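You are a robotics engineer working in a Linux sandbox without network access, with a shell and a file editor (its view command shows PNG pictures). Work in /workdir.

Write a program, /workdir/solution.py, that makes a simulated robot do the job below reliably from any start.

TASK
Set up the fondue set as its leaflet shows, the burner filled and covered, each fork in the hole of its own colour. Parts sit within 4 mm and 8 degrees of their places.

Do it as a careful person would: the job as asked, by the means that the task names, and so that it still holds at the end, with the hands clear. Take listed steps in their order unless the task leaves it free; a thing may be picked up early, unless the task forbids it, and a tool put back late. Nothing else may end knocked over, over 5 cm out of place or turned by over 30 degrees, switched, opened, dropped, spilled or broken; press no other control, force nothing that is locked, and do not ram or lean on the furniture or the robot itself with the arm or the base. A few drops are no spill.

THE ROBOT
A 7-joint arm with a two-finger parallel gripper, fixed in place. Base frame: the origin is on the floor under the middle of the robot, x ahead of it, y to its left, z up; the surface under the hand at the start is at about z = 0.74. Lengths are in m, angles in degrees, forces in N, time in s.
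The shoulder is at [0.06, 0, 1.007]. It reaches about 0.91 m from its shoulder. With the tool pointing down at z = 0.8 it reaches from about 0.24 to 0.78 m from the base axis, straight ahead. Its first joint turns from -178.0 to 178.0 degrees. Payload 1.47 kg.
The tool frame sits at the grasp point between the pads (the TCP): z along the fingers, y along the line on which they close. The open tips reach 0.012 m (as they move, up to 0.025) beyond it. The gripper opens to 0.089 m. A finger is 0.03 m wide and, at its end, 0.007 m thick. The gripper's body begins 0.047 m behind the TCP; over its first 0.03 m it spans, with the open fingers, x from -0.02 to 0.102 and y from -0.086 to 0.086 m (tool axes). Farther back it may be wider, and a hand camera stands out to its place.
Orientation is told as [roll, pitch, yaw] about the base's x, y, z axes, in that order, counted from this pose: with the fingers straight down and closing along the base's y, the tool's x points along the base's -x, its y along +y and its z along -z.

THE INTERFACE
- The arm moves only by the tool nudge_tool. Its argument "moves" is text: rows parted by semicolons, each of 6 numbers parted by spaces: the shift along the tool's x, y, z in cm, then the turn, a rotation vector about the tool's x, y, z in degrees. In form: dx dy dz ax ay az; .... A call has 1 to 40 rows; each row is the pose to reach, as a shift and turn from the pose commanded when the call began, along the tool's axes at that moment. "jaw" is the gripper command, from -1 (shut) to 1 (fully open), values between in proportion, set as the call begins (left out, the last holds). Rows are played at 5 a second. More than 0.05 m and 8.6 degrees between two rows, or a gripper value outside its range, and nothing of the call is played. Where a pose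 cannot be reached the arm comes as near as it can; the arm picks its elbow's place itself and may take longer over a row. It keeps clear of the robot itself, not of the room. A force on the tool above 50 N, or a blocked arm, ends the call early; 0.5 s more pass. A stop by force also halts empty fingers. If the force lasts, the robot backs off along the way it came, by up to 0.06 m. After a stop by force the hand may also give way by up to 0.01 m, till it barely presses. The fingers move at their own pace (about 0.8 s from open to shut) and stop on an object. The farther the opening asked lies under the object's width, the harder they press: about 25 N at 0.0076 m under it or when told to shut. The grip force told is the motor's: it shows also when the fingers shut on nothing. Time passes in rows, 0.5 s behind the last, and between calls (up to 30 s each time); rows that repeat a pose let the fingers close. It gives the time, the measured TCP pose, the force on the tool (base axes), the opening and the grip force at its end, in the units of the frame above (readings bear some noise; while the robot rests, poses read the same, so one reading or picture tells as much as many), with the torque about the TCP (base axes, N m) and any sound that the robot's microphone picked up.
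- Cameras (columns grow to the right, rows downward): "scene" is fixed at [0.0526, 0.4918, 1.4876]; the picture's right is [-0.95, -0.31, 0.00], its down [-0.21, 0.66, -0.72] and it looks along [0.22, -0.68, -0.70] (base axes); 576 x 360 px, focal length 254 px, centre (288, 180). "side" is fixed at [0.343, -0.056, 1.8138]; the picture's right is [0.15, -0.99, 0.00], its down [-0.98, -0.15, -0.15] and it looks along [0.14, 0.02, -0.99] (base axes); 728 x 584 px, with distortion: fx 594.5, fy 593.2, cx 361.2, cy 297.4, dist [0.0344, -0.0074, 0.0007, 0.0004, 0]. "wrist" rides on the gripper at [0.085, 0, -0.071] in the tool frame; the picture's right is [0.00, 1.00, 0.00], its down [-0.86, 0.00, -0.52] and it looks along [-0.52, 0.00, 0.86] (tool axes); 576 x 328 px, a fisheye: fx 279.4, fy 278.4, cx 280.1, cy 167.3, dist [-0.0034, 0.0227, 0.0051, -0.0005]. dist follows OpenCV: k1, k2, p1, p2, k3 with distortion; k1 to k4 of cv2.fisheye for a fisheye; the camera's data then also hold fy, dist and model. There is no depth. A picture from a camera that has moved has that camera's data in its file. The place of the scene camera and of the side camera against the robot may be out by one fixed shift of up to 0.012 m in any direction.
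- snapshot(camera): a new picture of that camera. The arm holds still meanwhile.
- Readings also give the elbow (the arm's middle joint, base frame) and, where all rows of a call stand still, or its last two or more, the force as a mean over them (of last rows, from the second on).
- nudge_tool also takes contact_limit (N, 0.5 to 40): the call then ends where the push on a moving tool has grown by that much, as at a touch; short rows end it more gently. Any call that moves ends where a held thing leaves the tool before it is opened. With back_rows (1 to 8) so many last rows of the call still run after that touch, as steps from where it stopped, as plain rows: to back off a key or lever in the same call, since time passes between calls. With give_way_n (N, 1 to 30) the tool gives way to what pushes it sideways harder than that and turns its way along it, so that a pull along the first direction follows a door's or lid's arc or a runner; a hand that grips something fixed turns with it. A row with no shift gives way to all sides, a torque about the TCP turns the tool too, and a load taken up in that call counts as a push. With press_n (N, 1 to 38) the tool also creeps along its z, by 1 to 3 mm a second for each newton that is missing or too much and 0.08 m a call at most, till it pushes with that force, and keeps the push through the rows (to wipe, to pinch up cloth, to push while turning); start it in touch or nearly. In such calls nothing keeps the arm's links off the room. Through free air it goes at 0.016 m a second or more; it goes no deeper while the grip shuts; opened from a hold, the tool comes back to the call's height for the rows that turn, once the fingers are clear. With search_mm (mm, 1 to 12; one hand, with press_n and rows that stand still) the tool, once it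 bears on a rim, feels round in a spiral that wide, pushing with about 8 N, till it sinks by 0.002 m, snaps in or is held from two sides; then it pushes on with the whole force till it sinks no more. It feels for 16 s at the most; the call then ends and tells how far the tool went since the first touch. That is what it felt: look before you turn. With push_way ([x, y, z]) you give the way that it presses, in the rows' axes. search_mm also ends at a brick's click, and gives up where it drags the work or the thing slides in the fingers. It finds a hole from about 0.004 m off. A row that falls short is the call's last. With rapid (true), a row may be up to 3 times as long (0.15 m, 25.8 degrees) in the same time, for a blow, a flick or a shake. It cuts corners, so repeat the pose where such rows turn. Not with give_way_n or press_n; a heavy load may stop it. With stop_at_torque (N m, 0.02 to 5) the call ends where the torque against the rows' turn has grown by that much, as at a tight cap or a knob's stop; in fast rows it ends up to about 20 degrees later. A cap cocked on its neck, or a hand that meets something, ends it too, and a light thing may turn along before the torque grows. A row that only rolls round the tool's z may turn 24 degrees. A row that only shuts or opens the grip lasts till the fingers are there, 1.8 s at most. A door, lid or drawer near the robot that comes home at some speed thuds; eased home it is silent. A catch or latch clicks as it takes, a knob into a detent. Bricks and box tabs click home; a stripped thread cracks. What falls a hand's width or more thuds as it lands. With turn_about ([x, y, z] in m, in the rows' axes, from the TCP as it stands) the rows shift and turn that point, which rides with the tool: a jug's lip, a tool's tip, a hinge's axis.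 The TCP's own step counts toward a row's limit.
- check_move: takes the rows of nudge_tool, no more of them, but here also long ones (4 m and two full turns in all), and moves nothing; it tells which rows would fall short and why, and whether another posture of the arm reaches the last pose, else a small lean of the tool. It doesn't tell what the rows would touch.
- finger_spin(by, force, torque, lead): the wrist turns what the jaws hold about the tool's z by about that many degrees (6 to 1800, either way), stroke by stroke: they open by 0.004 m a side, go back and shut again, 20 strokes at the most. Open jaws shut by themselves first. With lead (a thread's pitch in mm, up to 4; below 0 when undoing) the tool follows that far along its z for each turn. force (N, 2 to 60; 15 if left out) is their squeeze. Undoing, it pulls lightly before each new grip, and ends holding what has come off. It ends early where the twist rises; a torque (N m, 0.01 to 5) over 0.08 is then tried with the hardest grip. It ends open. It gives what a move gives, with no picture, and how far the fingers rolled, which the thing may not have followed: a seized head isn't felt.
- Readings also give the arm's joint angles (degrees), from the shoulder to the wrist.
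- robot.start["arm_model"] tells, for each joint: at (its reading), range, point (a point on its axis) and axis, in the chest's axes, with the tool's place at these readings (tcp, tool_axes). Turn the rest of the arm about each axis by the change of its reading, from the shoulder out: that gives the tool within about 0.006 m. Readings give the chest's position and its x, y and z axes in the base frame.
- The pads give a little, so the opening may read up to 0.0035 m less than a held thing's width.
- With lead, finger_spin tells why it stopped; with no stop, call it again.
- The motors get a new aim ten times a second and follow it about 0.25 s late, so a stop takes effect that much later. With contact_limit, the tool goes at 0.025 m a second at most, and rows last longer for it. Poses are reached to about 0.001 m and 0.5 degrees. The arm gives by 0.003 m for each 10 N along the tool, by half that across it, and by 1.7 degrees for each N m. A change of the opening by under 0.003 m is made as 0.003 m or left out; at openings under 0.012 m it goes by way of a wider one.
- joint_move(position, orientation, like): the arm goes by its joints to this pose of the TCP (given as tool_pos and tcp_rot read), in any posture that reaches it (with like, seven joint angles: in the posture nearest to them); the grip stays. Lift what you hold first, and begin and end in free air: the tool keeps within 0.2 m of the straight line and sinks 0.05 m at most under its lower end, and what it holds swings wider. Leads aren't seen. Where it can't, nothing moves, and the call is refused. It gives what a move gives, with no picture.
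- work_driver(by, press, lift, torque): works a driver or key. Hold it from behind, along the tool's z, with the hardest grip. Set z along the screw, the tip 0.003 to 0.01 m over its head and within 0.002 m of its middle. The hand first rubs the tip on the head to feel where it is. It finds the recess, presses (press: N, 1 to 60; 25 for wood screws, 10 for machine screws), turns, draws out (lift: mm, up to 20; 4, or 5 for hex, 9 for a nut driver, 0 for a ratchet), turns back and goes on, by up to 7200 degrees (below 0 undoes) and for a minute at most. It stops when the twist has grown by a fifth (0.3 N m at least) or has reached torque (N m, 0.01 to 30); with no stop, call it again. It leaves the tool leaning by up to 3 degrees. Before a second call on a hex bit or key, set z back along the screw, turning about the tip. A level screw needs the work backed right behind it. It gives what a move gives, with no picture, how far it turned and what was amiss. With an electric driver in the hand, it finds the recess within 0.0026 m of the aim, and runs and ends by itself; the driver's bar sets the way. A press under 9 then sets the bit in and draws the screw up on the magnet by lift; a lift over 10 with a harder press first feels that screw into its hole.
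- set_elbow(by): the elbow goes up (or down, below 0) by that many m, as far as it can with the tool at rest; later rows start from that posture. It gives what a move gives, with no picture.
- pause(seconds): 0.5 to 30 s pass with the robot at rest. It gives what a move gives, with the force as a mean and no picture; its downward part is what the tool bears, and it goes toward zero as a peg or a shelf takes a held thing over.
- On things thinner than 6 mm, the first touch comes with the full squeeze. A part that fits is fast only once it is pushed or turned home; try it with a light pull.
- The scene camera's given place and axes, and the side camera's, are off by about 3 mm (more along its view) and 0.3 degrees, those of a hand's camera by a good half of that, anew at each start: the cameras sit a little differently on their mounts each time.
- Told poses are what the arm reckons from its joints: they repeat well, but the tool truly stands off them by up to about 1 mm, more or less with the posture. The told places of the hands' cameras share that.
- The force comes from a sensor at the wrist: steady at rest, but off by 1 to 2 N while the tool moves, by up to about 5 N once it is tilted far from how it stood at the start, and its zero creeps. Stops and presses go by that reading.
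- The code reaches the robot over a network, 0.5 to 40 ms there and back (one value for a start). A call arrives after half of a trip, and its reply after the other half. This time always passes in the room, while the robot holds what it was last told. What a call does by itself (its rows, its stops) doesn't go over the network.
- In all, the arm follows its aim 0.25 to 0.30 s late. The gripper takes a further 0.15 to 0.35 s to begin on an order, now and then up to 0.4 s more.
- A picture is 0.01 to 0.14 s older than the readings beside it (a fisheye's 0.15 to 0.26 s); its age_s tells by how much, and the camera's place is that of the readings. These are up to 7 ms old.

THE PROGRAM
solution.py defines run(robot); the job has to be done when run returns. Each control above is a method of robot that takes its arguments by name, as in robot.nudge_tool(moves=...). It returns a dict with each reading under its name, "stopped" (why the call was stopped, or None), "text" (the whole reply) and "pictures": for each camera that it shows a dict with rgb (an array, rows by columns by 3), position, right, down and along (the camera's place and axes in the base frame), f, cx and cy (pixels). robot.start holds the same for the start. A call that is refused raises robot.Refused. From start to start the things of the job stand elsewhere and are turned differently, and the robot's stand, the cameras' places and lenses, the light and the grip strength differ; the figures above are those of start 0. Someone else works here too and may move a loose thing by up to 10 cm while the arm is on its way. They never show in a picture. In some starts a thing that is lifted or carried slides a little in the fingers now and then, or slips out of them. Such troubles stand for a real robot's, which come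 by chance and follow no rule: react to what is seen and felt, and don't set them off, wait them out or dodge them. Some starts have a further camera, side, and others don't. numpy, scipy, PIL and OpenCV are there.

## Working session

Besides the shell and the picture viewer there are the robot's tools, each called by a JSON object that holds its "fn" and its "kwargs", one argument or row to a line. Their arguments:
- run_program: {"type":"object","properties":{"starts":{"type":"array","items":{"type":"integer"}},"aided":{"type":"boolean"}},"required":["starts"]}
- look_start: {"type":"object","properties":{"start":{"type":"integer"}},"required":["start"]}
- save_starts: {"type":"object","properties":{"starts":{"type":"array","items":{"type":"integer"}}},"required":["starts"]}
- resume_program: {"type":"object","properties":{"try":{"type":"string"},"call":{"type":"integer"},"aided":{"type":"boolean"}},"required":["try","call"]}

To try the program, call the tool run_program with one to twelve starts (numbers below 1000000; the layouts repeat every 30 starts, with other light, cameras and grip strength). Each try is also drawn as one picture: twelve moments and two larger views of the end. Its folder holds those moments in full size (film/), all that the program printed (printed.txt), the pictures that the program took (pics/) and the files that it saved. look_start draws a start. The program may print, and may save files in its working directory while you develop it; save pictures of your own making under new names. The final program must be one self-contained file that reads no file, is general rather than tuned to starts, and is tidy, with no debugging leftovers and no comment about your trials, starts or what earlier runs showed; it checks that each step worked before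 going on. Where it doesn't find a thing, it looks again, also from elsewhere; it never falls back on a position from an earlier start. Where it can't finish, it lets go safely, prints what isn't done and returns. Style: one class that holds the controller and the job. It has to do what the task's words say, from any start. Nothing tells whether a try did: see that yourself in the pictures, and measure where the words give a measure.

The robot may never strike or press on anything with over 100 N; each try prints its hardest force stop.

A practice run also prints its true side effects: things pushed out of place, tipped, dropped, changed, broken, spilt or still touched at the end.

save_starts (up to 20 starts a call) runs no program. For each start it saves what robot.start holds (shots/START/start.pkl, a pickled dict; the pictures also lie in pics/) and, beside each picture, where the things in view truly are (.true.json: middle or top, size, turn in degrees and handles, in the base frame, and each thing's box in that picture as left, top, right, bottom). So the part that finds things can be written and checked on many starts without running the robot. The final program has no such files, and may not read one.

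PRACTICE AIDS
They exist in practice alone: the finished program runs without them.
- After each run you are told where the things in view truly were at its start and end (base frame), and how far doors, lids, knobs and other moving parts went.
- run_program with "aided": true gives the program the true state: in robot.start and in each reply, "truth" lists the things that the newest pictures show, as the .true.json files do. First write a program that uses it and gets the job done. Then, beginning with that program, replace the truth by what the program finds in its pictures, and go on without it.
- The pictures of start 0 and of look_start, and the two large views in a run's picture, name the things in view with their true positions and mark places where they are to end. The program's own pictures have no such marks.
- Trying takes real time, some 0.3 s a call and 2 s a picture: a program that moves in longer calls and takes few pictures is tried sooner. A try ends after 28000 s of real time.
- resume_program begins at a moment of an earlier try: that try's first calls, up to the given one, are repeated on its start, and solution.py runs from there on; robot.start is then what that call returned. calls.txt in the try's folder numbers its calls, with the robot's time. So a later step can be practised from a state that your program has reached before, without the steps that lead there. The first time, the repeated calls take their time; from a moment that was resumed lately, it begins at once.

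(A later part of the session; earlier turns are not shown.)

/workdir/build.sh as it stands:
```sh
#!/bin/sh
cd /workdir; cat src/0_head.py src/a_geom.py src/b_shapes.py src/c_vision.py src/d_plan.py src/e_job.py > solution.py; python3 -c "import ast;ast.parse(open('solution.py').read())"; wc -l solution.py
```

```bash
cd /workdir && ./build.sh && cmp solution.py good_v7.py; wc -l src/*.py && cat src/e_job.py
```

```text
1548 solution.py
    7 src/0_head.py
   95 src/a_geom.py
  225 src/b_shapes.py
  367 src/c_vision.py
  241 src/d_plan.py
  613 src/e_job.py
 1548 total


# ---------------------------------------------------------------- the job

TABLE_Z = 0.74
STRAIGHT_ELBOW = 23
FOUND = 0.4

# Where to look for an overview: x and y from the plate, distance, the hand's yaw and its outward tilt.
SURVEY = [(0, 0, 0.30, 180, 20), (0, 0, 0.28, 90, 0), (0.11, 0.29, 0.34, 130, 20), (0.09, 0.27, 0.34, 220, 20),
          (0, 0, 0.28, 270, 0), (0.13, -0.11, 0.34, 250, 15), (0, 0, 0.28, 180, -10),
          (-0.03, -0.23, 0.30, 180, 10), (0.13, -0.26, 0.34, 100, 15)]

# Where to look for a lost part: x and y from the plate, and the hand's yaw.
SEARCH = [(0.13, -0.27, 90), (-0.08, -0.25, 150), (-0.08, -0.05, 230), (0.16, -0.04, 250), (0.16, 0.25, 180),
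          (-0.06, 0.25, 180), (0.05, -0.2, 60)]

# Where to try a part in turn, in mm along and across the pads; at no offset it is measured first.
FEELING = [(0, 0), (0, 0), (2.5, 0), (-2.5, 0), (0, 2), (0, -2), (5, 0), (-5, 0), (0, 0),
           (2.5, 2), (-2.5, -2), (2.5, -2), (-2.5, 2), (7.5, 0), (-7.5, 0)]


class FondueJob:
    """The controller and the job. A step that goes wrong raises RuntimeError, and its part is tried again."""

    def __init__(self, robot):
        start, model = robot.start, robot.start["arm_model"]
        chest = frame(start["chest position"], np.transpose(start["chest axes"]))
        axes = np.array(model["axis"]) @ chest[:3, :3].T
        self.robot, self.troubles = robot, (RuntimeError, ValueError, robot.Refused)
        self.arm = Record(rest=np.radians(model["at"]), pivots=carry(chest, np.array(model["point"])),
                          axes=axes / length(axes)[:, None],
                          tool=chest @ frame(model["tcp"], np.transpose(model["tool_axes"])))
        self.parts = {part.name: part for part in make_parts()}
        self.plate = Record(shape=PLATE, pose=None)
        self.ground, self.furniture, self.views = [self.plate], [], []
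        self.held, self.in_hand, self.shots = None, None, 0
        self.read(start)
        self.aim, self.trust = self.tool, 0
        picture = start["pictures"]["wrist"]
        self.mount = frame((picture["position"] - self.tool[:3, 3]) @ camera_axes(picture))

    # ------------------------------------------------------------ moving

    def read(self, reply):
        rotation = Rotation.from_euler("xyz", reply["tcp_rot"], degrees=True).as_matrix() @ DOWN
        self.tool, self.width, self.joints = frame(reply["tool_pos"], rotation), reply["width"], reply["joint angles"]
        self.load = -reply["ft_force"][2]
        if self.held:
            self.held.pose = self.tool @ self.in_hand
        return reply

    def play(self, poses, **options):
        """Moves the tool through poses in one call; tells why that stopped early, if it did."""
        steps = np.linalg.inv(self.aim) @ np.array(poses)
        rows = np.hstack([100 * steps[:, :3, 3], np.degrees(turn_vector(steps[:, :3, :3]))])
        moves = "; ".join(" ".join(f"{value:.4f}" for value in row) for row in rows)
        stopped = self.read(self.robot.nudge_tool(moves=moves, **options))["stopped"]
        miss = np.r_[self.tool[:3, 3] - poses[-1][:3, 3], turn_vector(self.tool[:3, :3] @ poses[-1][:3, :3].T)]
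        self.trust = 0 if stopped or length(miss[:3]) > 0.003 or length(miss[3:]) > 0.03 else min(self.trust + 1, 5)
        self.aim = stepped(poses[-1], miss / max(self.trust, 1), poses[-1][:3, 3])
        if self.held and (self.width < 0.6 * self.held.hold.width or "left" in (stopped or "")):
            self.held = None
            raise RuntimeError("it slipped out of the fingers")
        return stopped

    def follow(self, poses):
        """Moves through free air along poses, the first of which is where the tool is."""
        for some in np.array_split(poses[1:], (len(poses) + 19) // 21):
            stopped = self.play(some)
            if stopped:
                raise RuntimeError(f"a move was {stopped}")

    def move(self, goal, step=0.025):
        self.follow(between(self.aim, goal, step=step))

    def swing(self, goal):
        """Moves by the joints to a pose in free air, in the posture with the elbow up."""
        turned = Rotation.from_matrix(goal[:3, :3] @ DOWN).as_euler("xyz", degrees=True)
        self.read(self.robot.joint_move(position=goal[:3, 3].tolist(), orientation=turned.tolist(),
                                        like=posture(self.arm, goal)[0].tolist()))
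        self.aim = self.tool

    def feel(self, goal):
        """Moves slowly straight to a goal, but only up to a touch; tells how far from it the tool stopped."""
        far = length(goal[:3, 3] - self.tool[:3, 3])
        self.play(between(self.aim, goal, step=max(0.001, far / 38))[1:], contact_limit=4)
        return length(goal[:3, 3] - self.tool[:3, 3])

    def set_jaw(self, width):
        for _ in range(3):
            self.play([self.aim] * 3, jaw=float(np.clip(width / 0.0445 - 1, -1, 1)))
            if not width or abs(self.width - width) < 0.003:
                break

    def things(self, *but):
        """All that is known to stand on the table."""
        things = [*self.ground, *self.furniture, *self.parts.values()]
        return [thing for thing in things if thing.pose is not None and not any(thing is b for b in but)]

    def route(self, goal):
        """A low, clear way to a goal; to and from its ends the tool goes vertically."""
        things, points = self.things(self.held), hand_points(self.width)
        things.append(Record(shape=BOARD, pose=raised(self.plate.pose, 0.018)))
        if self.held:
            points = np.vstack([points, carry(self.in_hand, self.held.shape.skin)])
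        twist = bearing(goal) - bearing(self.tool) - posture(self.arm, goal)[0][6] + self.joints[6]
        heights, best = np.arange(0, 0.3, 0.012), (0.001, None)
        for track in tracks(self.aim, goal, twist):
            poses = raised(track[:, None], heights)
            reached = posture(self.arm, poses, things, easy=False)[1]
            reached[:6, 0] = True
            gaps = clearance(poses, points, things, 0.02) * reached
            costs = np.where(gaps > 0.002, 4e4 * (0.02 - gaps) ** 2 + 10 * heights, 1e6)
            for climb in (1, 3):
                chosen = range(len(poses)), cheapest_levels(costs, climb)
                if gaps[chosen].min() / climb > best[0]:
                    best = gaps[chosen].min() / climb, poses[chosen][::2 if gaps[chosen].min() / climb > 0.012 else 1]
            if best[0] > 0.012:
                break
        if best[1] is None:
            raise RuntimeError("there is no clear way")
        return best[1]

    def travel(self, goal):
        """Goes to a goal by a clear way; an elbow that has snapped through its straight pose is first brought back."""
        if self.joints[3] < STRAIGHT_ELBOW - 3:
            self.swing(self.aim)
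        stretch = self.route(goal)
        if stretch[0, 2, 3] > self.tool[2, 3] + 0.001:
            self.move(stretch[0], step=0.015)
        self.follow(stretch)
        if stretch[-1, 2, 3] > goal[2, 3] + 0.001:
            self.move(goal, step=0.02)

    # ------------------------------------------------------------ seeing

    def look(self):
        self.play([self.aim] * 2)
        picture = self.robot.snapshot(camera="wrist")["pictures"]["wrist"]
        view = make_view(picture, self.tool, self.width, self.mount)
        if not self.held:
            self.views, self.shots = [*self.views[-9:], view], self.shots + 1
        return view

    def views_of(self, part):
        """Those of the last ten pictures that were taken since a part last moved."""
        return self.views[max(len(self.views) - (self.shots - part.since), 0):]

    def viewpoint(self, point, far, yaw, tilt, slant=0):
        """A tool pose that shows a point clear of the fingers, as near as can be to the yaw and outward tilt asked.

        With a slant the camera looks that much more from the side.
        """
        yaws, tilts, fars = grid(yaw + np.arange(-180, 180, 20), tilt + np.array([0, 10, 20, 30]), [far, far + 0.06]).T
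        rotations = spin(tilts, polar(1, bearing(frame(point)) - 90)) @ spin(yaws) @ DOWN @ spin(-slant, [0, 1, 0])
        sights = EYE + np.outer(fars, [-0.36, 0, 0.933])
        tools = frame(point - (rotations @ sights[..., None])[..., 0], rotations)
        costs = abs(yaws - yaw) + 1.5 * (tilts - tilt) + 800 * (fars - far)
        costs += 150 * hidden(point + 0.015 * UP, tools, [t for t in self.things() if distance(t, point, True) > 0.01])
        fine = posture(self.arm, tools, self.things())[1] & (clearance(tools, hand_points(self.width), self.things()) > 0.02)
        if not fine.any():
            raise RuntimeError("there is no place to look from")
        return tools[fine][costs[fine].argmin()]

    def look_at(self, point, far, yaw, tilt=0):
        self.travel(self.viewpoint(point, far, yaw, tilt))
        return self.look()

    def find_plate(self):
        """Finds the base plate, which stands fast on the board, from high above."""
        for y in (0.05, -0.25, 0.35):
            self.swing(self.viewpoint(np.array([0.6, y, TABLE_Z]), 0.46, 180, 20))
            spots = grid(np.arange(0.35, 0.85, 0.008), np.arange(y - 0.4, y + 0.4, 0.008), [TABLE_Z + 0.012])
            guesses = frame(spots[:, None], spin(np.arange(-60, 60, 15))).reshape(-1, 4, 4)
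            for pose, mark in search(PLATE, guesses, [self.look()], [], 1):
                if mark > FOUND:
                    self.plate.pose = frame([*pose[:2, 3], TABLE_Z + 0.012], spin(wrap(heading(pose), 120)))
                    return
        raise LookupError("the base plate was not found")

    def calibrate(self):
        """Finds how the camera really sits on the hand, from the plate as seen from several sides."""
        plate, origin = self.plate.pose, np.zeros(3)

        def as_seen(x, view):
            camera = view.told @ self.mount @ stepped(np.eye(4), x[:, 6:], origin)
            return view.camera @ np.linalg.inv(camera) @ stepped(plate, x[:, :6], plate[:3, 3])

        views = [view for view in self.views if length(view.camera[:3, 3] - plate[:3, 3]) < 0.42]
        spread = np.array([0.004, 0.004, 0.0005, 0, 0, 0.02] + [0.002] * 3 + [0.004] * 3)
        x = adjust(PLATE, views, [], as_seen, spread, (8, 8, 6, 6, 5, 4, 4, 3, 3, 2.5, 2, 2))
        self.mount, self.plate.pose = self.mount @ stepped(np.eye(4), x[6:], origin), stepped(plate, x[:6], plate[:3, 3])
        for view in self.views:
            view.camera = view.told @ self.mount

    def on_board(self, x, y, z=0.0):
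        return carry(self.plate.pose, np.array([[x, y, z]]))[0]

    def survey(self):
        """Looks the whole board over and finds all that stands on it."""
        self.find_plate()
        for x, y, far, yaw, tilt in SURVEY:
            self.look_at(self.on_board(x, y, 0.008), far, yaw, tilt)
        self.calibrate()
        self.ground += [Record(shape=BOARD, pose=self.plate.pose), Record(shape=TABLE, pose=raised(self.plate.pose, -0.012))]
        spots = grid(np.arange(0.17, 0.36, 0.006), np.arange(-0.3, 0.3, 0.006), [-0.007])
        guesses = self.plate.pose @ frame(spots[:, None], spin(np.arange(-10, 11, 2)) @ spin(30, [0, 1, 0]))
        self.furniture = [Record(shape=LEAFLET, pose=pose)
                          for pose, mark in search(LEAFLET, guesses.reshape(-1, 4, 4), self.views, [], 2)[:1]]
        for shape, word in ((RACK, " fork"), (HOLDER, "leg ")):
            group = [part for part in self.parts.values() if word in part.name]
            for part in group:
                self.find(part, bar=0.5)
            for part in group:
                self.locate(part)
            centre = np.mean([part.pose[:3, 3] for part in group], 0)
            self.furniture.append(Record(shape=shape, pose=frame(centre, self.plate.pose[:3, :3])))
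        for name in ("pot", "fork ring", "pot ring", "fuel gel", "collar", "snuffer", "burner cup"):
            self.find(self.parts[name])

    def guesses(self, part, span):
        """Poses in which a part could rest: around its last place or, without a span, anywhere near the board."""
        shape, others, board = part.shape, self.things(part), self.plate.pose[2, 3]
        centre = middle(shape, part.pose) if span else self.on_board(0.03, 0)
        low, high = (np.r_[centre[:2] + side * np.array([span or 0.32, span or 0.5]), board - 0.013] for side in (-1, 1))
        if shape.slender and part.pose is None:
            return frame(grid(*(np.arange(a, b, 0.003) for a, b in zip(low[:2], high[:2])), [board + 0.003]))
        leans, stride = np.arange(0, 38, 7.5), 2 if shape.radius < 0.04 else 3
        if shape.slender:
            leans = np.r_[0, np.arange(48, 133, 6)]
        if part.origin is None:
            poses = resting(shape, leans[leans < 45], self.ground, low, high + 0.04 * UP, stride)
            for other in others:
                poses = poses[distance(other, middle(shape, poses, 0.8), filled=True) > 0.002]
            return poses
        if len(shape.soles):
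            leans = np.r_[leans, 180] if shape.period else np.arange(0, 181, 7.5)
        poses = resting(shape, leans, others, low, high + 0.09 * UP, stride)
        beneath = resting(shape, leans, self.ground, low, high + 0.09 * UP, stride)
        gaps = np.min([distance(other, middle(shape, beneath), filled=True) for other in self.things(part, *self.ground)], 0)
        beneath = beneath[(gaps > 0.005) & (gaps < shape.radius)]
        on_top = resting(shape, leans, others, self.on_board(-0.09, -0.09, 0.07), self.on_board(0.09, 0.09, 0.2), stride)
        return np.concatenate([poses, beneath, on_top[middle(shape, on_top)[:, 2] > board + 0.1]])

    def find(self, part, span=None, bar=FOUND):
        """Searches for a part in the pictures taken since it last moved; in doubt it is taken to be the right way up."""
        views, others = self.views_of(part), self.things(part)
        count = 2 if part.shape.period and part.origin is None else 6
        found = search(part.shape, self.guesses(part, span), views, others, count)
        if span:
            found.append(settle(part.shape, part.pose, views, others, STEADY, FREE))
        if part.origin is None:
            found = [item for item in found if lean(item[0]) < 45]
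        else:
            found += [settle(part.shape, pose, views, others, LEVEL, FREE) for pose in (part.origin, self.seat(part)[0])]
        pose, mark = max(found, key=lambda item: item[1] * (0.93 if lean(item[0]) > 125 else 1), default=(None, 0))
        part.sure = mark > 0 and mark > bar * (0.75 if on_side(pose) else 1)
        if part.sure:
            part.pose = pose
        return part.sure

    def inspect(self, part):
        """Finds a part anew from close by and from three sides; one that lies is seen from both its ends."""
< truncated lines 274-346 >
...] - self.joints[6])
            for cost, i, roll in zip(costs, usable, joints[:, 6]):
                if cost < (options[i].cost if i in options else np.inf):
                    options[i] = Record(cost=cost, pose=pose, index=i, opening=opening, roll=roll)
        return list(options.values())

    def rests(self, part, tilt):
        """Poses in which a part may be laid down at this tilt, at two roomy places; a rod's top toward the robot."""
        spots = carry(self.plate.pose, grid(np.arange(-0.06, 0.16, 0.015), np.arange(-0.31, 0.32, 0.015), [0]))
        scores = clearance(frame(spots), 0.008 * UP[None], self.things(part, *self.ground[1:]), 0.1)
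        scores -= 0.03 * length(spots - part.pose[:3, 3])
        first = spots[scores.argmax()]
        second = spots[(scores * (length(spots - first) > 0.08)).argmax()]
        ways, spins = grid(np.arange(-60, 61, 30) if part.shape.slender else np.arange(0, 360, 30),
                           np.arange(0, 360 if tilt else 1, 30)).T
        poses = frame(rotation=spin(ways) @ spin(-tilt, [0, 1, 0]) @ spin(spins)) @ frame(-UP * part.shape.height / 2)
        poses = raised(poses, -carry(poses, part.shape.skin)[..., 2].min(1))
        return np.concatenate([frame(spot) @ poses for spot in (first, second)])

    def best_grip(self, part, options, goals):
        """Of the ways to take a part, the one that best serves to bring it to one of these poses, and that pose."""
        least, best, options = np.inf, (None, None), sorted(options, key=lambda option: option.cost)
        for some in (options[first:first + 24] for first in range(0, len(options), 24)):
            costs, indices, rolls = map(np.array, zip(*((o.cost, o.index, o.roll) for o in some)))
            if costs[0] + 2 > least:
                break
            ends = goals @ part.hold.grips[indices, None]
            steepest = 61 if part.shape.radius < 0.045 else 91
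            i, j = np.nonzero((abs(ends[..., 2, 1]) < 0.1) & (lean(ends[..., :3, :3] @ DOWN) < steepest))
            extra, joints = self.judge(part, ends[i, j], part.hold.openings[-1], part.depth + 0.02)
            totals = costs[i] + extra + 0.005 * abs(joints[:, 6] - rolls[i])
            if totals.min(initial=np.inf) < least:
                least, best = totals.min(), (some[i[totals.argmin()]], goals[j[totals.argmin()]])
        return best

    def choose_grip(self, part):
        """A grip (tool pose in the part's frame, opening) that serves both to take a part and to set it up.

        Failing that, one to lay it down at a roomy place and as upright as can be (the pose for that comes third),
        or at last one to shove it.
        """
        shape, poses, fallen = part.shape, [part.pose], lean(part.pose) > 45
        if fallen:
            part.period = shape.period or 15
            poses += [flipped(shape, part.pose)] * (shape is LEG)
        if part.period == 15:
            poses = [pose @ frame(rotation=spin(np.degrees(np.arctan2(pose[2, 1], pose[2, 0]))
                                                if 2 < lean(pose) < 178 else -heading(pose))) for pose in poses]
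        for hold in part.holds[1:] if fallen and not shape.slender else part.holds:
            part.hold = hold
            options = [option for pose in poses for option in self.grip_options(part, pose)]
            option, rest = None if hold.tilts else min(options, key=lambda option: option.cost, default=None), None
            for tilt in hold.tilts:
                if not option and tilt is None:
                    option = self.best_grip(part, options, raised(self.seat(part), part.slack - 0.002))[0]
                elif not option:
                    option, rest = self.best_grip(part, options, self.rests(part, tilt))
            if option:
                part.pose, part.closing = option.pose, hold.grips[option.index, :3, 1]
                return hold.grips[option.index], option.opening, rest
        raise RuntimeError("there is no room to grip it")

    def choose_seat(self, part):
        """Of the poses in which the held part is set up, the handiest."""
        seats = self.seat(part)
        costs, joints = self.judge(part, raised(seats, part.slack) @ np.linalg.inv(self.in_hand), part.hold.openings[-1],
                                   part.depth + 0.02)
        if costs.min() == np.inf:
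            raise RuntimeError("it sits too badly in the fingers")
        return seats[(costs + 0.02 * abs(joints[:, 6] - self.joints[6])).argmin()]

    # ------------------------------------------------------------ the steps

    def approach(self, part):
        """Brings the open hand just over a part, following it if it is moved; gives the grip and any detour."""
        for _ in range(5):
            self.locate(part)
            grip, opening, rest = self.choose_grip(part)
            planned = middle(part.shape, part.pose)
            if abs(self.width - opening) > 0.002:
                self.set_jaw(opening)
            high = raised(over(part, part.pose, part.pose @ grip), np.array([0.06, 0.03, 0]))
            self.travel(high[posture(self.arm, high, easy=False)[1].argmax()])
            for near in (False, True):
                if near:
                    self.move(over(part, part.pose, part.pose @ grip), step=0.01)
                self.look_around(part)
                room = clearance(part.pose @ grip, hand_points(opening), self.things(part, *self.ground)) >= 0
                reach = posture(self.arm, raised(part.pose @ grip, 0.045), easy=False)[1]
                if not (part.sure and room and reach) or length(middle(part.shape, part.pose) - planned) > 0.006:
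                    break
            else:
                return grip, rest
        raise RuntimeError("it does not stay where it was seen")

    def straddle(self, part, grip):
        """Lowers the open fingers to both sides of a part."""
        self.move(over(part, part.pose, part.pose @ grip))
        if self.feel(part.pose @ grip) > 0.0025:
            raise RuntimeError("the fingers met something")

    def shove(self, part):
        """Pushes a rod that lies between the open fingers aside, to where it has most room."""
        shifts = frame(np.outer([-0.035, -0.022, 0.022, 0.035], self.aim[:3, 1] * [1, 1, 0]))
        spine = frame(carry(shifts @ part.pose, rod(0, part.shape.height, 8)))
        room = clearance(spine, AXIS, self.things(part, *self.ground[1:]))
        fine = clearance(shifts @ self.aim, hand_points(self.width), self.things(part)) > 0
        self.feel(shifts[(room.mean(1) + room.min(1) + fine).argmax()] @ self.aim)
        self.draw_off(part)

    def pick(self, part, grip):
        opening = self.width
        self.set_jaw(0)
        if not -0.003 < self.width - part.hold.width < (0.007 if part.shape is POT else 0.003):
            self.set_jaw(opening)
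            raise RuntimeError("the grip missed")
        part.origin, self.held, self.in_hand = part.pose, part, np.linalg.inv(grip)
        self.move(raised(self.aim, 0.016), step=0.006)

    def lay_down(self, rest):
        tool = rest @ np.linalg.inv(self.in_hand)
        self.travel(raised(tool, 0.022))
        self.feel(raised(tool, -0.008))
        self.let_go()

    def plain_spot(self, part):
        """A tool pose nearby from which the held part shows against bare wood or table."""
        points = carry(self.in_hand, part.shape.skin)
        sights = points[::len(points) // 10 + 1] - EYE
        rays = EYE + np.multiply.outer(np.arange(0.1, 0.6, 0.02), sights / length(sights)[:, None]).reshape(-1, 3)
        far, angle = grid([0.06, 0.1, 0.14, 0.18], np.arange(0, 360, 20)).T
        tools, things = frame(polar(far, angle, 0.015)) @ self.aim, self.things(part, *self.ground[1:])
        room = clearance(tools, np.vstack([points, hand_points(self.width)]), things, 0.02)
        scores = clearance(tools, rays, things, 0.02) + 3 * room - 0.03 * far + posture(self.arm, tools, things)[1]
        return tools[scores.argmax()]

    def gauge(self, part, doubt):
        """Measures where the held part's support stands and how the part sits in the fingers, twice if in doubt."""
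        view, under = self.look(), self.parts.get(part.on, self.plate)
        if part.shape is POT and self.load < 2.5:
            self.held = None
            raise RuntimeError("it no longer hangs in the fingers")
        pose, others = in_grip(part.shape, self.in_hand, [riding(view)]), self.things(under)
        if quality(under.shape, under.pose, [view], others)[1] > 0.8:
            under.pose = fit(under.shape, under.pose, [view], others, STEADY)
            if under is not self.plate and quality(under.shape, under.pose, [view], others, tinted=False)[0] < 0.3:
                under.pose = settle(under.shape, under.pose, [view], others, STEADY, LEVEL)[0]
        if doubt or length(((self.tool @ pose) - part.pose)[:2, 3]) > 0.0025:
            self.travel(self.plain_spot(part))
            pose = in_grip(part.shape, self.in_hand, [riding(view), riding(self.look())])
        self.in_hand, part.pose = pose, self.tool @ pose

    def place(self, part, target):
        """Carries the held part over the pose that target() tells, and feels it in."""
        hover = part.depth + 0.017
        self.travel(raised(target(), hover) @ np.linalg.inv(self.in_hand))
        for attempt, (along, across) in enumerate(np.array(FEELING) / 1000):
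            if not (along or across):
                self.gauge(part, doubt=attempt > 0)
                aim = target() @ np.linalg.inv(self.in_hand)
                if length(raised(aim, hover)[:3, 3] - self.tool[:3, 3]) > 0.025:
                    self.travel(raised(aim, hover))
            goal = frame(along * np.cross(aim[:3, 1], UP) + across * aim[:3, 1]) @ aim
            self.move(raised(goal, hover), step=0.01)
            self.move(raised(goal, part.depth + 0.006), step=0.004)
            self.feel(raised(goal, part.lowest))
            short = self.tool[2, 3] - goal[2, 3]
            if -0.006 < short < part.slack:
                self.move(raised(goal, short + 0.0003))
                return
            self.move(raised(goal, hover), step=0.01)
        raise RuntimeError("it does not go in")

    def centre(self, part):
        """With a part seated and still held, draws it and its support to the plate's axis if they stand off it."""
        shift = (self.seat(part, pull=1) - self.seat(part))[0, :3, 3]
        if length(shift) > 0.001 and not part.shape.slender:
            under = self.parts[part.on]
            self.move(frame(shift) @ self.aim, step=0.001)
            under.pose = frame(shift) @ under.pose

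    def let_go(self):
        """Opens the fingers; a fork ring on its edge topples toward them, so they back out from under it."""
        part, self.held = self.held, None
        self.set_jaw(part.hold.openings[-1])
        if part.shape is FORK_RING and lean(part.pose) > 45:
            self.move(self.aim @ frame(-0.07 * UP), step=0.006)
        self.draw_off(part)

    def draw_off(self, part):
        """Draws the fingers up clear of a part, which then has to be looked at anew."""
        top = carry(part.pose, part.shape.skin)[:, 2].max()
        self.move(raised(self.aim, top + 0.04 - self.tool[2, 3]), step=0.008)
        part.since, part.sure = self.shots, False

    def check(self, part, tolerance):
        """Looks whether a part sits in its seat, from a second side if the first leaves doubt."""
        seats = self.seat(part, pull=0.0007 if part.shape.slender else 1)
        seat = seats[abs(wrap(heading(seats) - heading(part.pose))).argmin()]
        high = raised(self.aim, np.array([0.05, 0.025]))
        for stop in high[posture(self.arm, high)[1]][:1]:
            self.move(stop)
        views, others = [self.look()], self.things(part)
        for _ in range(2):
            pose = settle(part.shape, seat, views, others, LEVEL, LEVEL)[0]
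            mark = quality(part.shape, pose, views, others, tinted=False)[0]
            shifted, turned = length(pose[:3, 3] - seat[:3, 3]), abs(wrap(heading(pose) - heading(seat)))
            if mark > 0.35 and shifted < tolerance and turned < 5:
                part.pose, part.placed = pose, True
                return
            if len(views) == 1:
                views.append(self.look_at(middle(part.shape, seat), 0.22, 180 + 70 * np.sign(self.joints[6])))
        raise RuntimeError("it does not sit in its place")

    def recover(self, part):
        """After a step went wrong: puts back what is held, and draws the hand up."""
        if self.held:
            try:
                self.place(part, lambda: part.origin)
            except self.troubles as trouble:
                print(f"{part.name}: while putting it back, {trouble}")
                for _ in range(8):
                    if not self.held or self.feel(raised(self.aim, -0.04)) > 0.002:
                        break
        if self.held:
            self.let_go()
        self.set_jaw(max(self.width, part.hold.openings[-1]))
        high = raised(self.aim, np.arange(1, 6) / 100)
        high = high[:posture(self.arm, high, easy=False)[1].sum()]
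        if len(high) and clearance(self.tool, hand_points(self.width), self.things()) < 0.025:
            self.play(high)
        part.since, part.sure = self.shots, False

    def attempt(self, part, tolerance):
        """Sets a part up, or only brings it to where it can be gripped for that."""
        grip, rest = self.approach(part)
        self.straddle(part, grip)
        if not part.hold.tilts:
            self.shove(part)
        elif rest is not None:
            self.pick(part, grip)
            self.lay_down(rest)
        else:
            self.pick(part, grip)
            self.place(part, lambda: self.choose_seat(part))
            self.centre(part)
            self.let_go()
            self.check(part, tolerance)

    def set_up(self, part):
        """Tries a part until it is seen in its place; after a trouble, another side of it is preferred for the grip."""
        for count in range(12):
            try:
                self.attempt(part, 0.0027 if count < 3 else 0.0036)
            except self.troubles as trouble:
                print(f"{part.name}: {trouble}")
                part.hold.costs += 4 * (part.hold.grips[:, :3, 1] @ part.closing > 0.9)
                try:
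                    self.recover(part)
                except self.troubles:
                    self.recover(part)
            if part.placed:
                return
        raise RuntimeError(f"{part.name}: it could not be set up")

    def run(self):
        try:
            self.survey()
            for part in self.parts.values():
                self.set_up(part)
            print("The fondue set is set up.")
        except (LookupError, *self.troubles) as trouble:
            print(f"Stopped: {trouble}. Not done: {', '.join(p.name for p in self.parts.values() if not p.placed)}.")


def run(robot):
    FondueJob(robot).run()
```

```bash
cd /workdir && sed -n 272,350p src/e_job.py; cat src/d_plan.py
```

```text
        """Makes sure of a part's place: looks around where it was, then all over the board, until it is found."""
        if part.sure or part.pose is None and self.find(part):
            return
        last, looks = part.pose, [(self.on_board(x, y, 0.01), yaw, None) for x, y, yaw in SEARCH]
        if last is not None:
            looks = [(middle(part.shape, last), yaw, 0.14) for yaw in (180, 90, 270)] + looks
        for point, yaw, span in looks:
            self.look_at(point, 0.28, yaw)
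            if self.find(part, span, bar=0.3) and self.inspect(part):
                return
            part.pose = last
        raise LookupError(f"{part.name}: it was not found")

    def look_around(self, aim):
        """Takes a picture, refines the part aimed at, and finds anew the loose parts that are not where they were."""
        view = self.look()
        for part in sorted(self.parts.values(), key=lambda part: part is not aim):
            if part.placed or not part.sure:
                continue
            others, spread, bar = self.things(part), freedom(part.pose), 0.25 if on_side(part.pose) else 0.35
            mark, weight = quality(part.shape, part.pose, [view], others, tinted=False)
            if weight > 0.5 and (mark < bar or part is aim):
                pose = fit(part.shape, part.pose, [view], others, LEVEL)
                if quality(part.shape, pose, [view], others, tinted=False)[0] < bar:
                    part.since = self.shots - 1
                    part.sure = self.find(part, 0.12) and part.origin is None
                elif part is aim:
                    earlier = best_views(part.shape, pose, self.views_of(part)[:-1], others)
                    views = [view, *earlier[:0 if spread is LEVEL else 3]]
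                    part.pose = settle(part.shape, pose, views, others, spread, spread)[0]

    # ------------------------------------------------------------ planning a grip

    def seat(self, part, pull=0.0007):
        """The poses in which a part is set up: on its support as that really stands, pulled toward the plate's axis."""
        under, plate = self.parts.get(part.on, self.plate).pose, self.plate.pose
        off = plate[:2, 3] - under[:2, 3]
        centre = under[:2, 3] + off * pull / max(length(off), pull)
        position = np.r_[centre, plate[2, 3]] + spin(heading(under)) @ part.seat
        return frame(position, spin(heading(plate) + np.arange(0, 360, part.period)))

    def judge(self, part, tools, opening, rise, own=()):
        """A cost for working at each of these tool poses with the fingers at an opening; infinite where it can't be done."""
        things, costs = self.things(part), np.full(len(tools), np.inf)
        joints, fine = posture(self.arm, tools, things)
        hand = np.vstack([hand_points(opening), hand_points(part.hold.width)])
        fine[fine] &= clearance(tools[fine], hand, self.ground, 0.002) > 0.001
        fine[fine] &= posture(self.arm, raised(tools[fine], rise), easy=False)[1]
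        if own:
            fine[fine] &= clearance(tools[fine], hand_points(opening), own, 0.002) > 0.0008
        gaps = clearance(tools[fine], hand, self.things(part, *self.ground), 0.012)
        costs[fine] = np.where(gaps > 0.001, (0.012 - gaps) ** 2 * 1e5, np.inf)
        return costs + 0.04 * lean(tools[:, :3, :3] @ DOWN) + (joints[:, 6] / 130) ** 4 + 0.004 * abs(joints[:, 6]), joints

    def grip_options(self, part, pose):
        """The ways to take a part that has this pose, each with its cost, opening and the wrist's roll."""
        hold, tools = part.hold, pose @ part.hold.grips
        usable = np.flatnonzero((lean(tools[:, :3, :3] @ DOWN) < 58) & (abs(tools[:, 2, 1]) < 0.6))
        usable = usable[posture(self.arm, over(part, pose, tools[usable]), easy=False)[1]]
        blind = hidden(middle(part.shape, pose, 1.8), raised(tools[usable], 0.04), self.things(part))
        cramped = ~posture(self.arm, raised(tools[usable], 0.14), easy=False)[1]
        handicaps, options = hold.costs[usable] + 4 * blind + 3 * cramped, {}
        for extra, opening in enumerate([*hold.openings, hold.width + 0.006]):
            costs, joints = self.judge(part, tools[usable], opening, max(part.depth + 0.02, 0.06),
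                                       [Record(shape=part.shape, pose=pose)])
            costs += handicaps + 3 * extra + 0.003 * abs(joints[:, 6] - self.joints[6])
            for cost, i, roll in zip(costs, usable, joints[:, 6]):
                if cost < (options[i].cost if i in options else np.inf):
                    options[i] = Record(cost=cost, pose=pose, index=i, opening=opening, roll=roll)
        return list(options.values())

    def rests(self, part, tilt):
        """Poses in which a part may be laid down at this tilt, at two roomy places; a rod's top toward the robot."""
        spots = carry(self.plate.pose, grid(np.arange(-0.06, 0.16, 0.015), np.arange(-0.31, 0.32, 0.015), [0]))
        scores = clearance(frame(spots), 0.008 * UP[None], self.things(part, *self.ground[1:]), 0.1)
        scores -= 0.03 * length(spots - part.pose[:3, 3])
        first = spots[scores.argmax()]
        second = spots[(scores * (length(spots - first) > 0.08)).argmax()]
        ways, spins = grid(np.arange(-60, 61, 30) if part.shape.slender else np.arange(0, 360, 30),


# ---------------------------------------------------------------- reach and clearance

# The hand behind its fingers: palm, wrist, the camera's arm, the camera, a box on the back and a plug.
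BODY = np.array([[(-22, -55, -100), (22, 55, -50)], [(-40, -40, -200), (40, 40, -75)],
                 [(30, -20, -125), (70, 20, -85)], [(66, -22, -110), (106, 22, -50)],
                 [(-56, -16, -115), (-40, 16, -80)], [(-9, -52, -168), (9, -40, -150)]]) / 1000
EYE = np.array([0.085, 0, -0.071])
AMPLE = 0.03


def hand_points(width):
    """Points on the faces of the hand, in the tool frame, too close together for an upright fork to pass between.

    The parts behind the fingers get a wider berth.
    """
    points = []
    for i, box in enumerate([*finger_boxes(width), *BODY]):
        berth, spacing = (0.006, (0.011, 0.011, 0.03)) if i >= 8 else (0.002, 0.013) if i % 4 > 1 else (0, 0.0065)
        low, high = box[0] - berth, box[1] + berth
        lattice = grid(*map(np.linspace, low, high, np.int32(np.ceil((high - low) / spacing - 0.2)) + 1))
        points.append(lattice[(np.isclose(lattice, low) | np.isclose(lattice, high)).any(1)])
    return np.vstack(points)


def clearance(poses, points, things, ample=AMPLE):
    """For each pose, the least distance from the points that ride on it to the things, up to ample."""
    flat, gaps = np.float32(poses).reshape(-1, 4, 4), []
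    bounds = [carry(thing.pose, thing.shape.skin) for thing in things]
    for some in np.array_split(flat, len(flat) // 400 + 1):
        world = carry(some, np.float32(points))
        low, high = world.min(1, initial=9), world.max(1, initial=-9)
        gap = np.full(world.shape[:2], ample, np.float32)
        for thing, corners in zip(things, bounds):
            a, b = corners.min(0) - ample, corners.max(0) + ample
            rows = np.flatnonzero(((high > a) & (low < b)).all(1))
            i, j = np.nonzero(((world[rows] > a) & (world[rows] < b)).all(-1))
            gap[rows[i], j] = np.minimum(gap[rows[i], j], distance(thing, world[rows[i], j]))
        gaps.append(gap.min(1))
    return np.concatenate(gaps).reshape(poses.shape[:-2])


def bearing(poses):
    """The direction from the shoulder to these poses, in degrees."""
    return np.degrees(np.arctan2(poses[..., 1, 3], poses[..., 0, 3] - 0.06))


def arm_pose(arm, joints):
    """For rows of joint angles (radians): the tool's pose, and a point on each joint's axis and its direction."""
    link, pivots, axes = frame(np.zeros((len(joints), 3))), [], []
    for pivot, axis, angle in zip(arm.pivots, arm.axes, (joints - arm.rest).T):
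        pivots.append(link[:, :3, :3] @ pivot + link[:, :3, 3])
        axes.append(link[:, :3, :3] @ axis)
        link = link @ frame(pivot, turn(np.outer(angle, axis))) @ frame(-pivot)
    return link @ arm.tool, np.stack(pivots, 1), np.stack(axes, 1)


def posture(arm, poses, things=(), easy=True):
    """Joint angles (degrees) for tool poses with the elbow up, and whether each is in (easy) reach and clear of things."""
    goals = poses.reshape(-1, 4, 4)
    joints = np.tile([0, 0.5, 0, 1.7, 0, 1.2, 0], (len(goals), 1))
    joints[:, 0] = np.radians(bearing(goals))
    joints[:, 6] = np.radians(wrap(bearing(goals) - heading(goals[:, :3, :3] @ DOWN) + 180))
    live = np.arange(len(goals))
    for _ in range(20):
        tools, pivots, axes = arm_pose(arm, joints[live])
        miss = np.hstack([goals[live, :3, 3] - tools[:, :3, 3],
                          0.3 * turn_vector(goals[live, :3, :3] @ tools[:, :3, :3].transpose(0, 2, 1))])
        slopes = np.concatenate([np.cross(axes, tools[:, None, :3, 3] - pivots), 0.3 * axes], -1)
        slopes[:, 2] = 0
        step = (slopes @ np.linalg.solve(slopes.transpose(0, 2, 1) @ slopes + 1e-4 * np.eye(6), miss[..., None]))[..., 0]
        joints[live] += step * np.minimum(1, 0.4 / (abs(step).max(1, keepdims=True) + 1e-9))
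        live = live[length(miss) > 0.001]
        if not len(live):
            break
    _, pivots, axes = arm_pose(arm, joints)
    joints = wrap(np.degrees(joints))
    stretch, twist, roll = (0.641, 105, 160) if easy else (0.646, 125, 173)
    fine = (length(pivots[:, 4] - pivots[:, 0]) < stretch) & (joints[:, 3] < 165) & (abs(joints[:, 4]) < twist)
    fine &= (joints[:, 5] > 12) & (joints[:, 5] < 160) & (abs(joints[:, 6]) < roll)
    fine[live] = False
    links = np.stack([pivots[:, 4] - back * axes[:, 4] for back in (0, 0.06, 0.12, 0.18, 0.24)]
                     + [pivots[:, 6], pivots[:, 6] - 0.09 * axes[:, 6]], 1)
    for thing in things:
        fine &= distance(thing, links).min(1) > 0.07
    return joints.reshape(poses.shape[:-2] + (7,)), fine.reshape(poses.shape[:-2])


def between(start, goal, step=0.025, twist=0.0, ease=1.0, split=1):
    """Poses from start to goal, turning about the vertical by about twist degrees; one row may take split of them."""
    change = goal[:3, :3] @ start[:3, :3].T
    twist += wrap(heading(change) - twist)
    swing, shift = turn_vector(spin(-twist) @ change), goal[:3, 3] - start[:3, 3]
    turning = (abs(twist) + np.degrees(length(swing))) * max(ease, 1 / ease)
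    t = np.linspace(0, 1, split * int(max(length(shift) / step, turning / 7.5) + 1) + 1)
    s = t ** ease if ease >= 1 else 1 - (1 - t) ** (1 / ease)
    return frame(start[:3, 3] + np.outer(t, shift), spin(s * twist) @ turn(np.outer(s, swing)) @ start[:3, :3])


def tracks(start, goal, twist):
    """Ways from start to goal, two poses to a row: straight, turning evenly, late or early; then bent toward the robot."""
    straight = [between(start, goal, 0.025, twist, ease, 2) for ease in (1, 2, 0.5)]
    yield from straight
    halfway = straight[0][len(straight[0]) // 2]
    for bend in (0.1, 0.2):
        via = frame(polar(-bend, bearing(halfway))) @ halfway
        first, second = (between(*ends, 0.025, twist / 2, split=2) for ends in ((start, via), (via, goal)))
        yield np.concatenate([first, second[1:]])


def cheapest_levels(costs, climb):
    """For costs by step and level: a level for each step, changing by climb at most, that costs least in all."""
    totals = costs.copy()
    for step in range(1, len(costs)):
        totals[step] += minimum_filter1d(totals[step - 1], 2 * climb + 1)
    levels = [totals[-1].argmin()]
    for row in totals[-2::-1]:
        low = max(levels[0] - climb, 0)
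        levels.insert(0, low + row[low:levels[0] + climb + 1].argmin())
    return levels


def over(thing, pose, tools):
    """Tool poses just clear of a thing that has this pose, from which the open fingers slide straight to these grips."""
    ways = UP - tools[..., :3, 1] * tools[..., 2:3, 1]
    tops = ((carry(pose, thing.shape.skin) - tools[..., None, :3, 3]) * ways[..., None, :]).sum(-1).max(-1)
    return frame(ways * (tops[..., None] + 0.037)) @ tools


def hidden(point, tools, things):
    """Whether things stand between a point and the camera, for each of these tool poses."""
    eyes = tools[:, :3, :3] @ EYE + tools[:, :3, 3]
    return sum(behind_shape(thing.shape, thing.pose, eyes, point) for thing in things) > np.zeros(len(tools))


# ---------------------------------------------------------------- the leaflet's steps

def top_grips(width, top, tips, rim):
    """Grips from above (tool poses in a part's frame) and their costs."""
    rows = grid(np.arange(0, 360, 15), [0, 10, -10, 20, -20, 30, -30, 42, -42, 55, -55], tips, sorted({rim, -rim}))
    azimuth, pitch, tip, radius = rows.T
    overlap = np.minimum(top - tip, 24)
    rotation = spin(azimuth - 90) @ DOWN @ spin(pitch, [0, 1, 0])
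    pad = polar(radius, azimuth, tip + overlap / 2) + polar(0.005 * pitch * abs(pitch) * bool(rim), azimuth + 90)
    ahead = overlap / 2000 * np.cos(np.radians(pitch)) - finger_tip(width / 1000)
    return (frame(pad / 1000 + rotation[:, :, 2] * ahead[:, None], rotation),
            0.07 * abs(pitch) + 0.003 * pitch ** 2 + 8 * abs(tip - tips[0]) / (top - tips[0]))


def side_grips(width, heights, depth):
    """Grips for a rod that lies with its x axis up, with the finger tips that deep under its top."""
    azimuth, pitch, height = grid([90, 270], [55, -55, 70, -70, 90, -90], heights).T
    rotation = spin(azimuth - 90) @ DOWN @ spin(pitch, [0, 1, 0])
    sine, cosine = abs(np.sin(np.radians(pitch))), np.cos(np.radians(pitch))
    ahead = (depth - width / 2 - 15 * cosine) / sine / 1000 - finger_tip(width / 1000)
    return (frame(np.outer(height, UP) / 1000 + rotation[:, :, 2] * ahead[:, None], rotation),
            20 + 0.1 * abs(abs(pitch) - 75) + 0.1 * abs(height - heights[0]))


def belt_grips(width, height):
    """Grips across a round part's diameter at one height, from all sides, to turn it over."""
    azimuth, pitch, depth, shift = grid(np.arange(0, 360, 30), np.arange(-180, 180, 10), [11, 5], [0, 7, -7]).T
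    rotation = spin(azimuth) @ DOWN @ spin(pitch, [0, 1, 0])
    offset = np.c_[shift, 0 * shift, depth] / 1000 - UP * finger_tip(width / 1000)
    return frame(UP * height / 1000, rotation) @ frame(offset), 0.5 * (11 - depth) + 0.2 * abs(shift)


def end_grips(shape):
    """Grips by the two ends of a round part that lies on its side."""
    azimuth, roll, depth = grid(np.arange(0, 360, 15), [90, -90], [0.022, 0.014]).T
    rotation = spin(azimuth) @ spin(-90, [0, 1, 0]) @ spin(roll)
    ahead = depth - shape.walls[0, 2] - finger_tip(shape.height)
    return frame(UP * shape.height / 2 + rotation[:, :, 2] * ahead[:, None], rotation), -300 * depth


def skirt_grips(width, radius, floor):
    """Slanting grips on the low wall under a part that lies upside down, with a corner of the finger tips at floor."""
    azimuth, pitch, side = grid(np.arange(0, 360, 30), [55, -55, 42, -42, 30, -30], [1, -1]).T
    corner = np.outer(np.sign(pitch), [-0.015, 0, 0]) + UP * finger_tip(width / 1000)
    return (frame(polar(side * radius, azimuth, floor) / 1000, spin(azimuth - 90) @ spin(pitch, [0, 1, 0])) @ frame(-corner),
            0.05 * abs(pitch))


def make_hold(width, openings, tilts, grips, costs):
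    """A way to hold a part, and the tilts in which to lay it down from that, best first.

    None stands for its seat. Without tilts the part is only caged between the open fingers, to be shoved aside.
    """
    return Record(width=width / 1000, openings=(width + np.array(openings)) / 1000, tilts=tilts, grips=grips, costs=costs)


def make_part(name, shape, on, seat, depth, slack, width, top, tips, rim=0, sides=(), belt=(), skirt=(),
              openings=(20, 10), period=15, lowest=-7):
    """A part to be set up, with sizes in mm.

    It goes on the part named on: its foot at the seat's x and y from that part and the seat's z above the
    board. It sinks in by depth and may be let go slack short of that; the hand feels for the seat down to
    lowest above it. Period is the turn that leaves it as good. It is gripped at its width, on its axis or at
    the radius rim, from its top down to one of tips (a rod also at one of the heights sides, and best on
    one of its twelve flats), with the fingers open by one of openings more. A part that can tumble is
    turned over by its belt (width, height, and the steep tilts at which it may be let go) or by its skirt
    (width, radius, floor).
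    """
    grips, costs = top_grips(width, top, tips, rim)
    if sides:
        costs += 5 * np.cos(6 * np.arctan2(grips[:, 1, 1], grips[:, 0, 1])) ** 2
        grips, costs = map(np.concatenate, zip((grips, costs), side_grips(width, sides, width - 2.2)))
    holds = [make_hold(width, openings, [None] if belt else [None, 90 if sides else 0], grips, costs)]
    if sides:
        holds += [make_hold(width, [10], [], *side_grips(width, sides, depth)) for depth in (6, 3)]
    if skirt:
        holds.append(make_hold(skirt[0], [14], [68, 76], *skirt_grips(*skirt)))
    if belt:
        holds.append(make_hold(belt[0], openings, [0, 15, 30, 45, *belt[2:]], *belt_grips(*belt[:2])))
    if belt and belt[0] == width:
        holds.append(make_hold(1000 * shape.height, openings, [90], *end_grips(shape)))
    return Record(name=name, shape=shape, on=on, seat=np.array(seat) / 1000, depth=depth / 1000, slack=slack / 1000,
                  lowest=lowest / 1000, period=period, holds=holds, hold=holds[0], closing=UP, pose=None, origin=None,
                  since=0, sure=False, placed=False)


def make_parts():
    """The parts in the order of the leaflet; of the forks, those that stand farthest from the rack go first."""
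    parts = [make_part("burner cup", CUP, "plate", (0, 0, 9), 4.5, 2.2, 49.5, 24, (7, 10, 14), belt=(49.5, 12, 90)),
             make_part("fuel gel", GEL, "burner cup", (0, 0, 13), 21, 7, 41, 30, (17.5, 20, 22), belt=(41, 15, 90)),
             make_part("collar", COLLAR, "burner cup", (0, 0, 25.7), 18, 3, 57.3, 25, (4, 8, 13), belt=(57.3, 14, 90)),
             make_part("snuffer", SNUFFER, "collar", (0, 0, 45.3), 6, 2.5, 15.5, 24, (10.5, 13, 16),
                       belt=(44.2, 6, 60, 135))]
    parts += [make_part(f"leg {i + 1}", LEG, "plate", socket + [0, 0, 10], 11, 4, 16.8, 89, (62, 50),
                        sides=(58, 45, 72))
              for i, socket in enumerate(SOCKETS[[0, 2, 1]])]
    parts += [make_part("pot ring", RING, "plate", (0, 0, 99), 12, 4.5, 16, 11.6, (1.8, 3.5), rim=54, period=120),
              make_part("pot", POT, "pot ring", (0, 0, 104), 8, 4.8, 4.4, 67, (42, 48, 52), rim=55.2, openings=(20, 28, 12),
                        period=180),
              make_part("fork ring", FORK_RING, "pot", (0, 0, 164), 8, 3.8, 37, 27, (13.5, 16, 18), skirt=(2.3, 50.7, 5.7),
                        openings=(6.5,), period=360, lowest=2)]
    for i in (3, 4, 2, 5, 1, 0):
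        parts.append(make_part(COLOURS[i] + " fork", fork_shape(COLOURS[i]), "fork ring", HOLES[i] + [0, 0, 117],
                               68, 8, 14.3, 131, (104, 92), sides=(100, 88, 114), openings=(14, 9), period=180))
    return parts
```

```bash
cd /workdir && ls runs | tail -20; ls runs/053_start128; cat runs/053_start128/printed.txt; sed -n 128,150p runs/053_start128/calls.txt | cut -c1-400
```

```text
047_start118
048_start122
048_start123
048_start124
048_start125
048_start126
048_start148
049_start123
050_start123
051_start123
052_start123
053_start127
053_start128
053_start129
053_start130
053_start153
053_start178
054_start128
055_start128
056_start128
calls.txt
film
film.png
pics
printed.txt
solution.py
leg 1: it slipped out of the fingers
Stopped: leg 2: it was not found. Not done: leg 2, leg 3, pot ring, pot, fork ring, blue fork, white fork, green fork, purple fork, yellow fork, red fork.
128 226.4 s snapshot
129 229.8 s nudge_tool
130 232.0 s nudge_tool
131 233.0 s nudge_tool
132 233.0 s snapshot
133 235.3 s nudge_tool
134 236.3 s nudge_tool
135 236.3 s snapshot
136 237.4 s nudge_tool
137 245.8 s nudge_tool
138 247.5 s nudge_tool
139 248.7 s nudge_tool
140 249.8 s nudge_tool
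141 250.5 s nudge_tool
142 252.3 s nudge_tool
143 253.9 s nudge_tool
144 254.7 s nudge_tool
145 256.5 s nudge_tool
146 257.5 s nudge_tool
147 257.5 s snapshot
148 264.5 s nudge_tool
149 265.5 s nudge_tool
150 265.5 s snapshot
```

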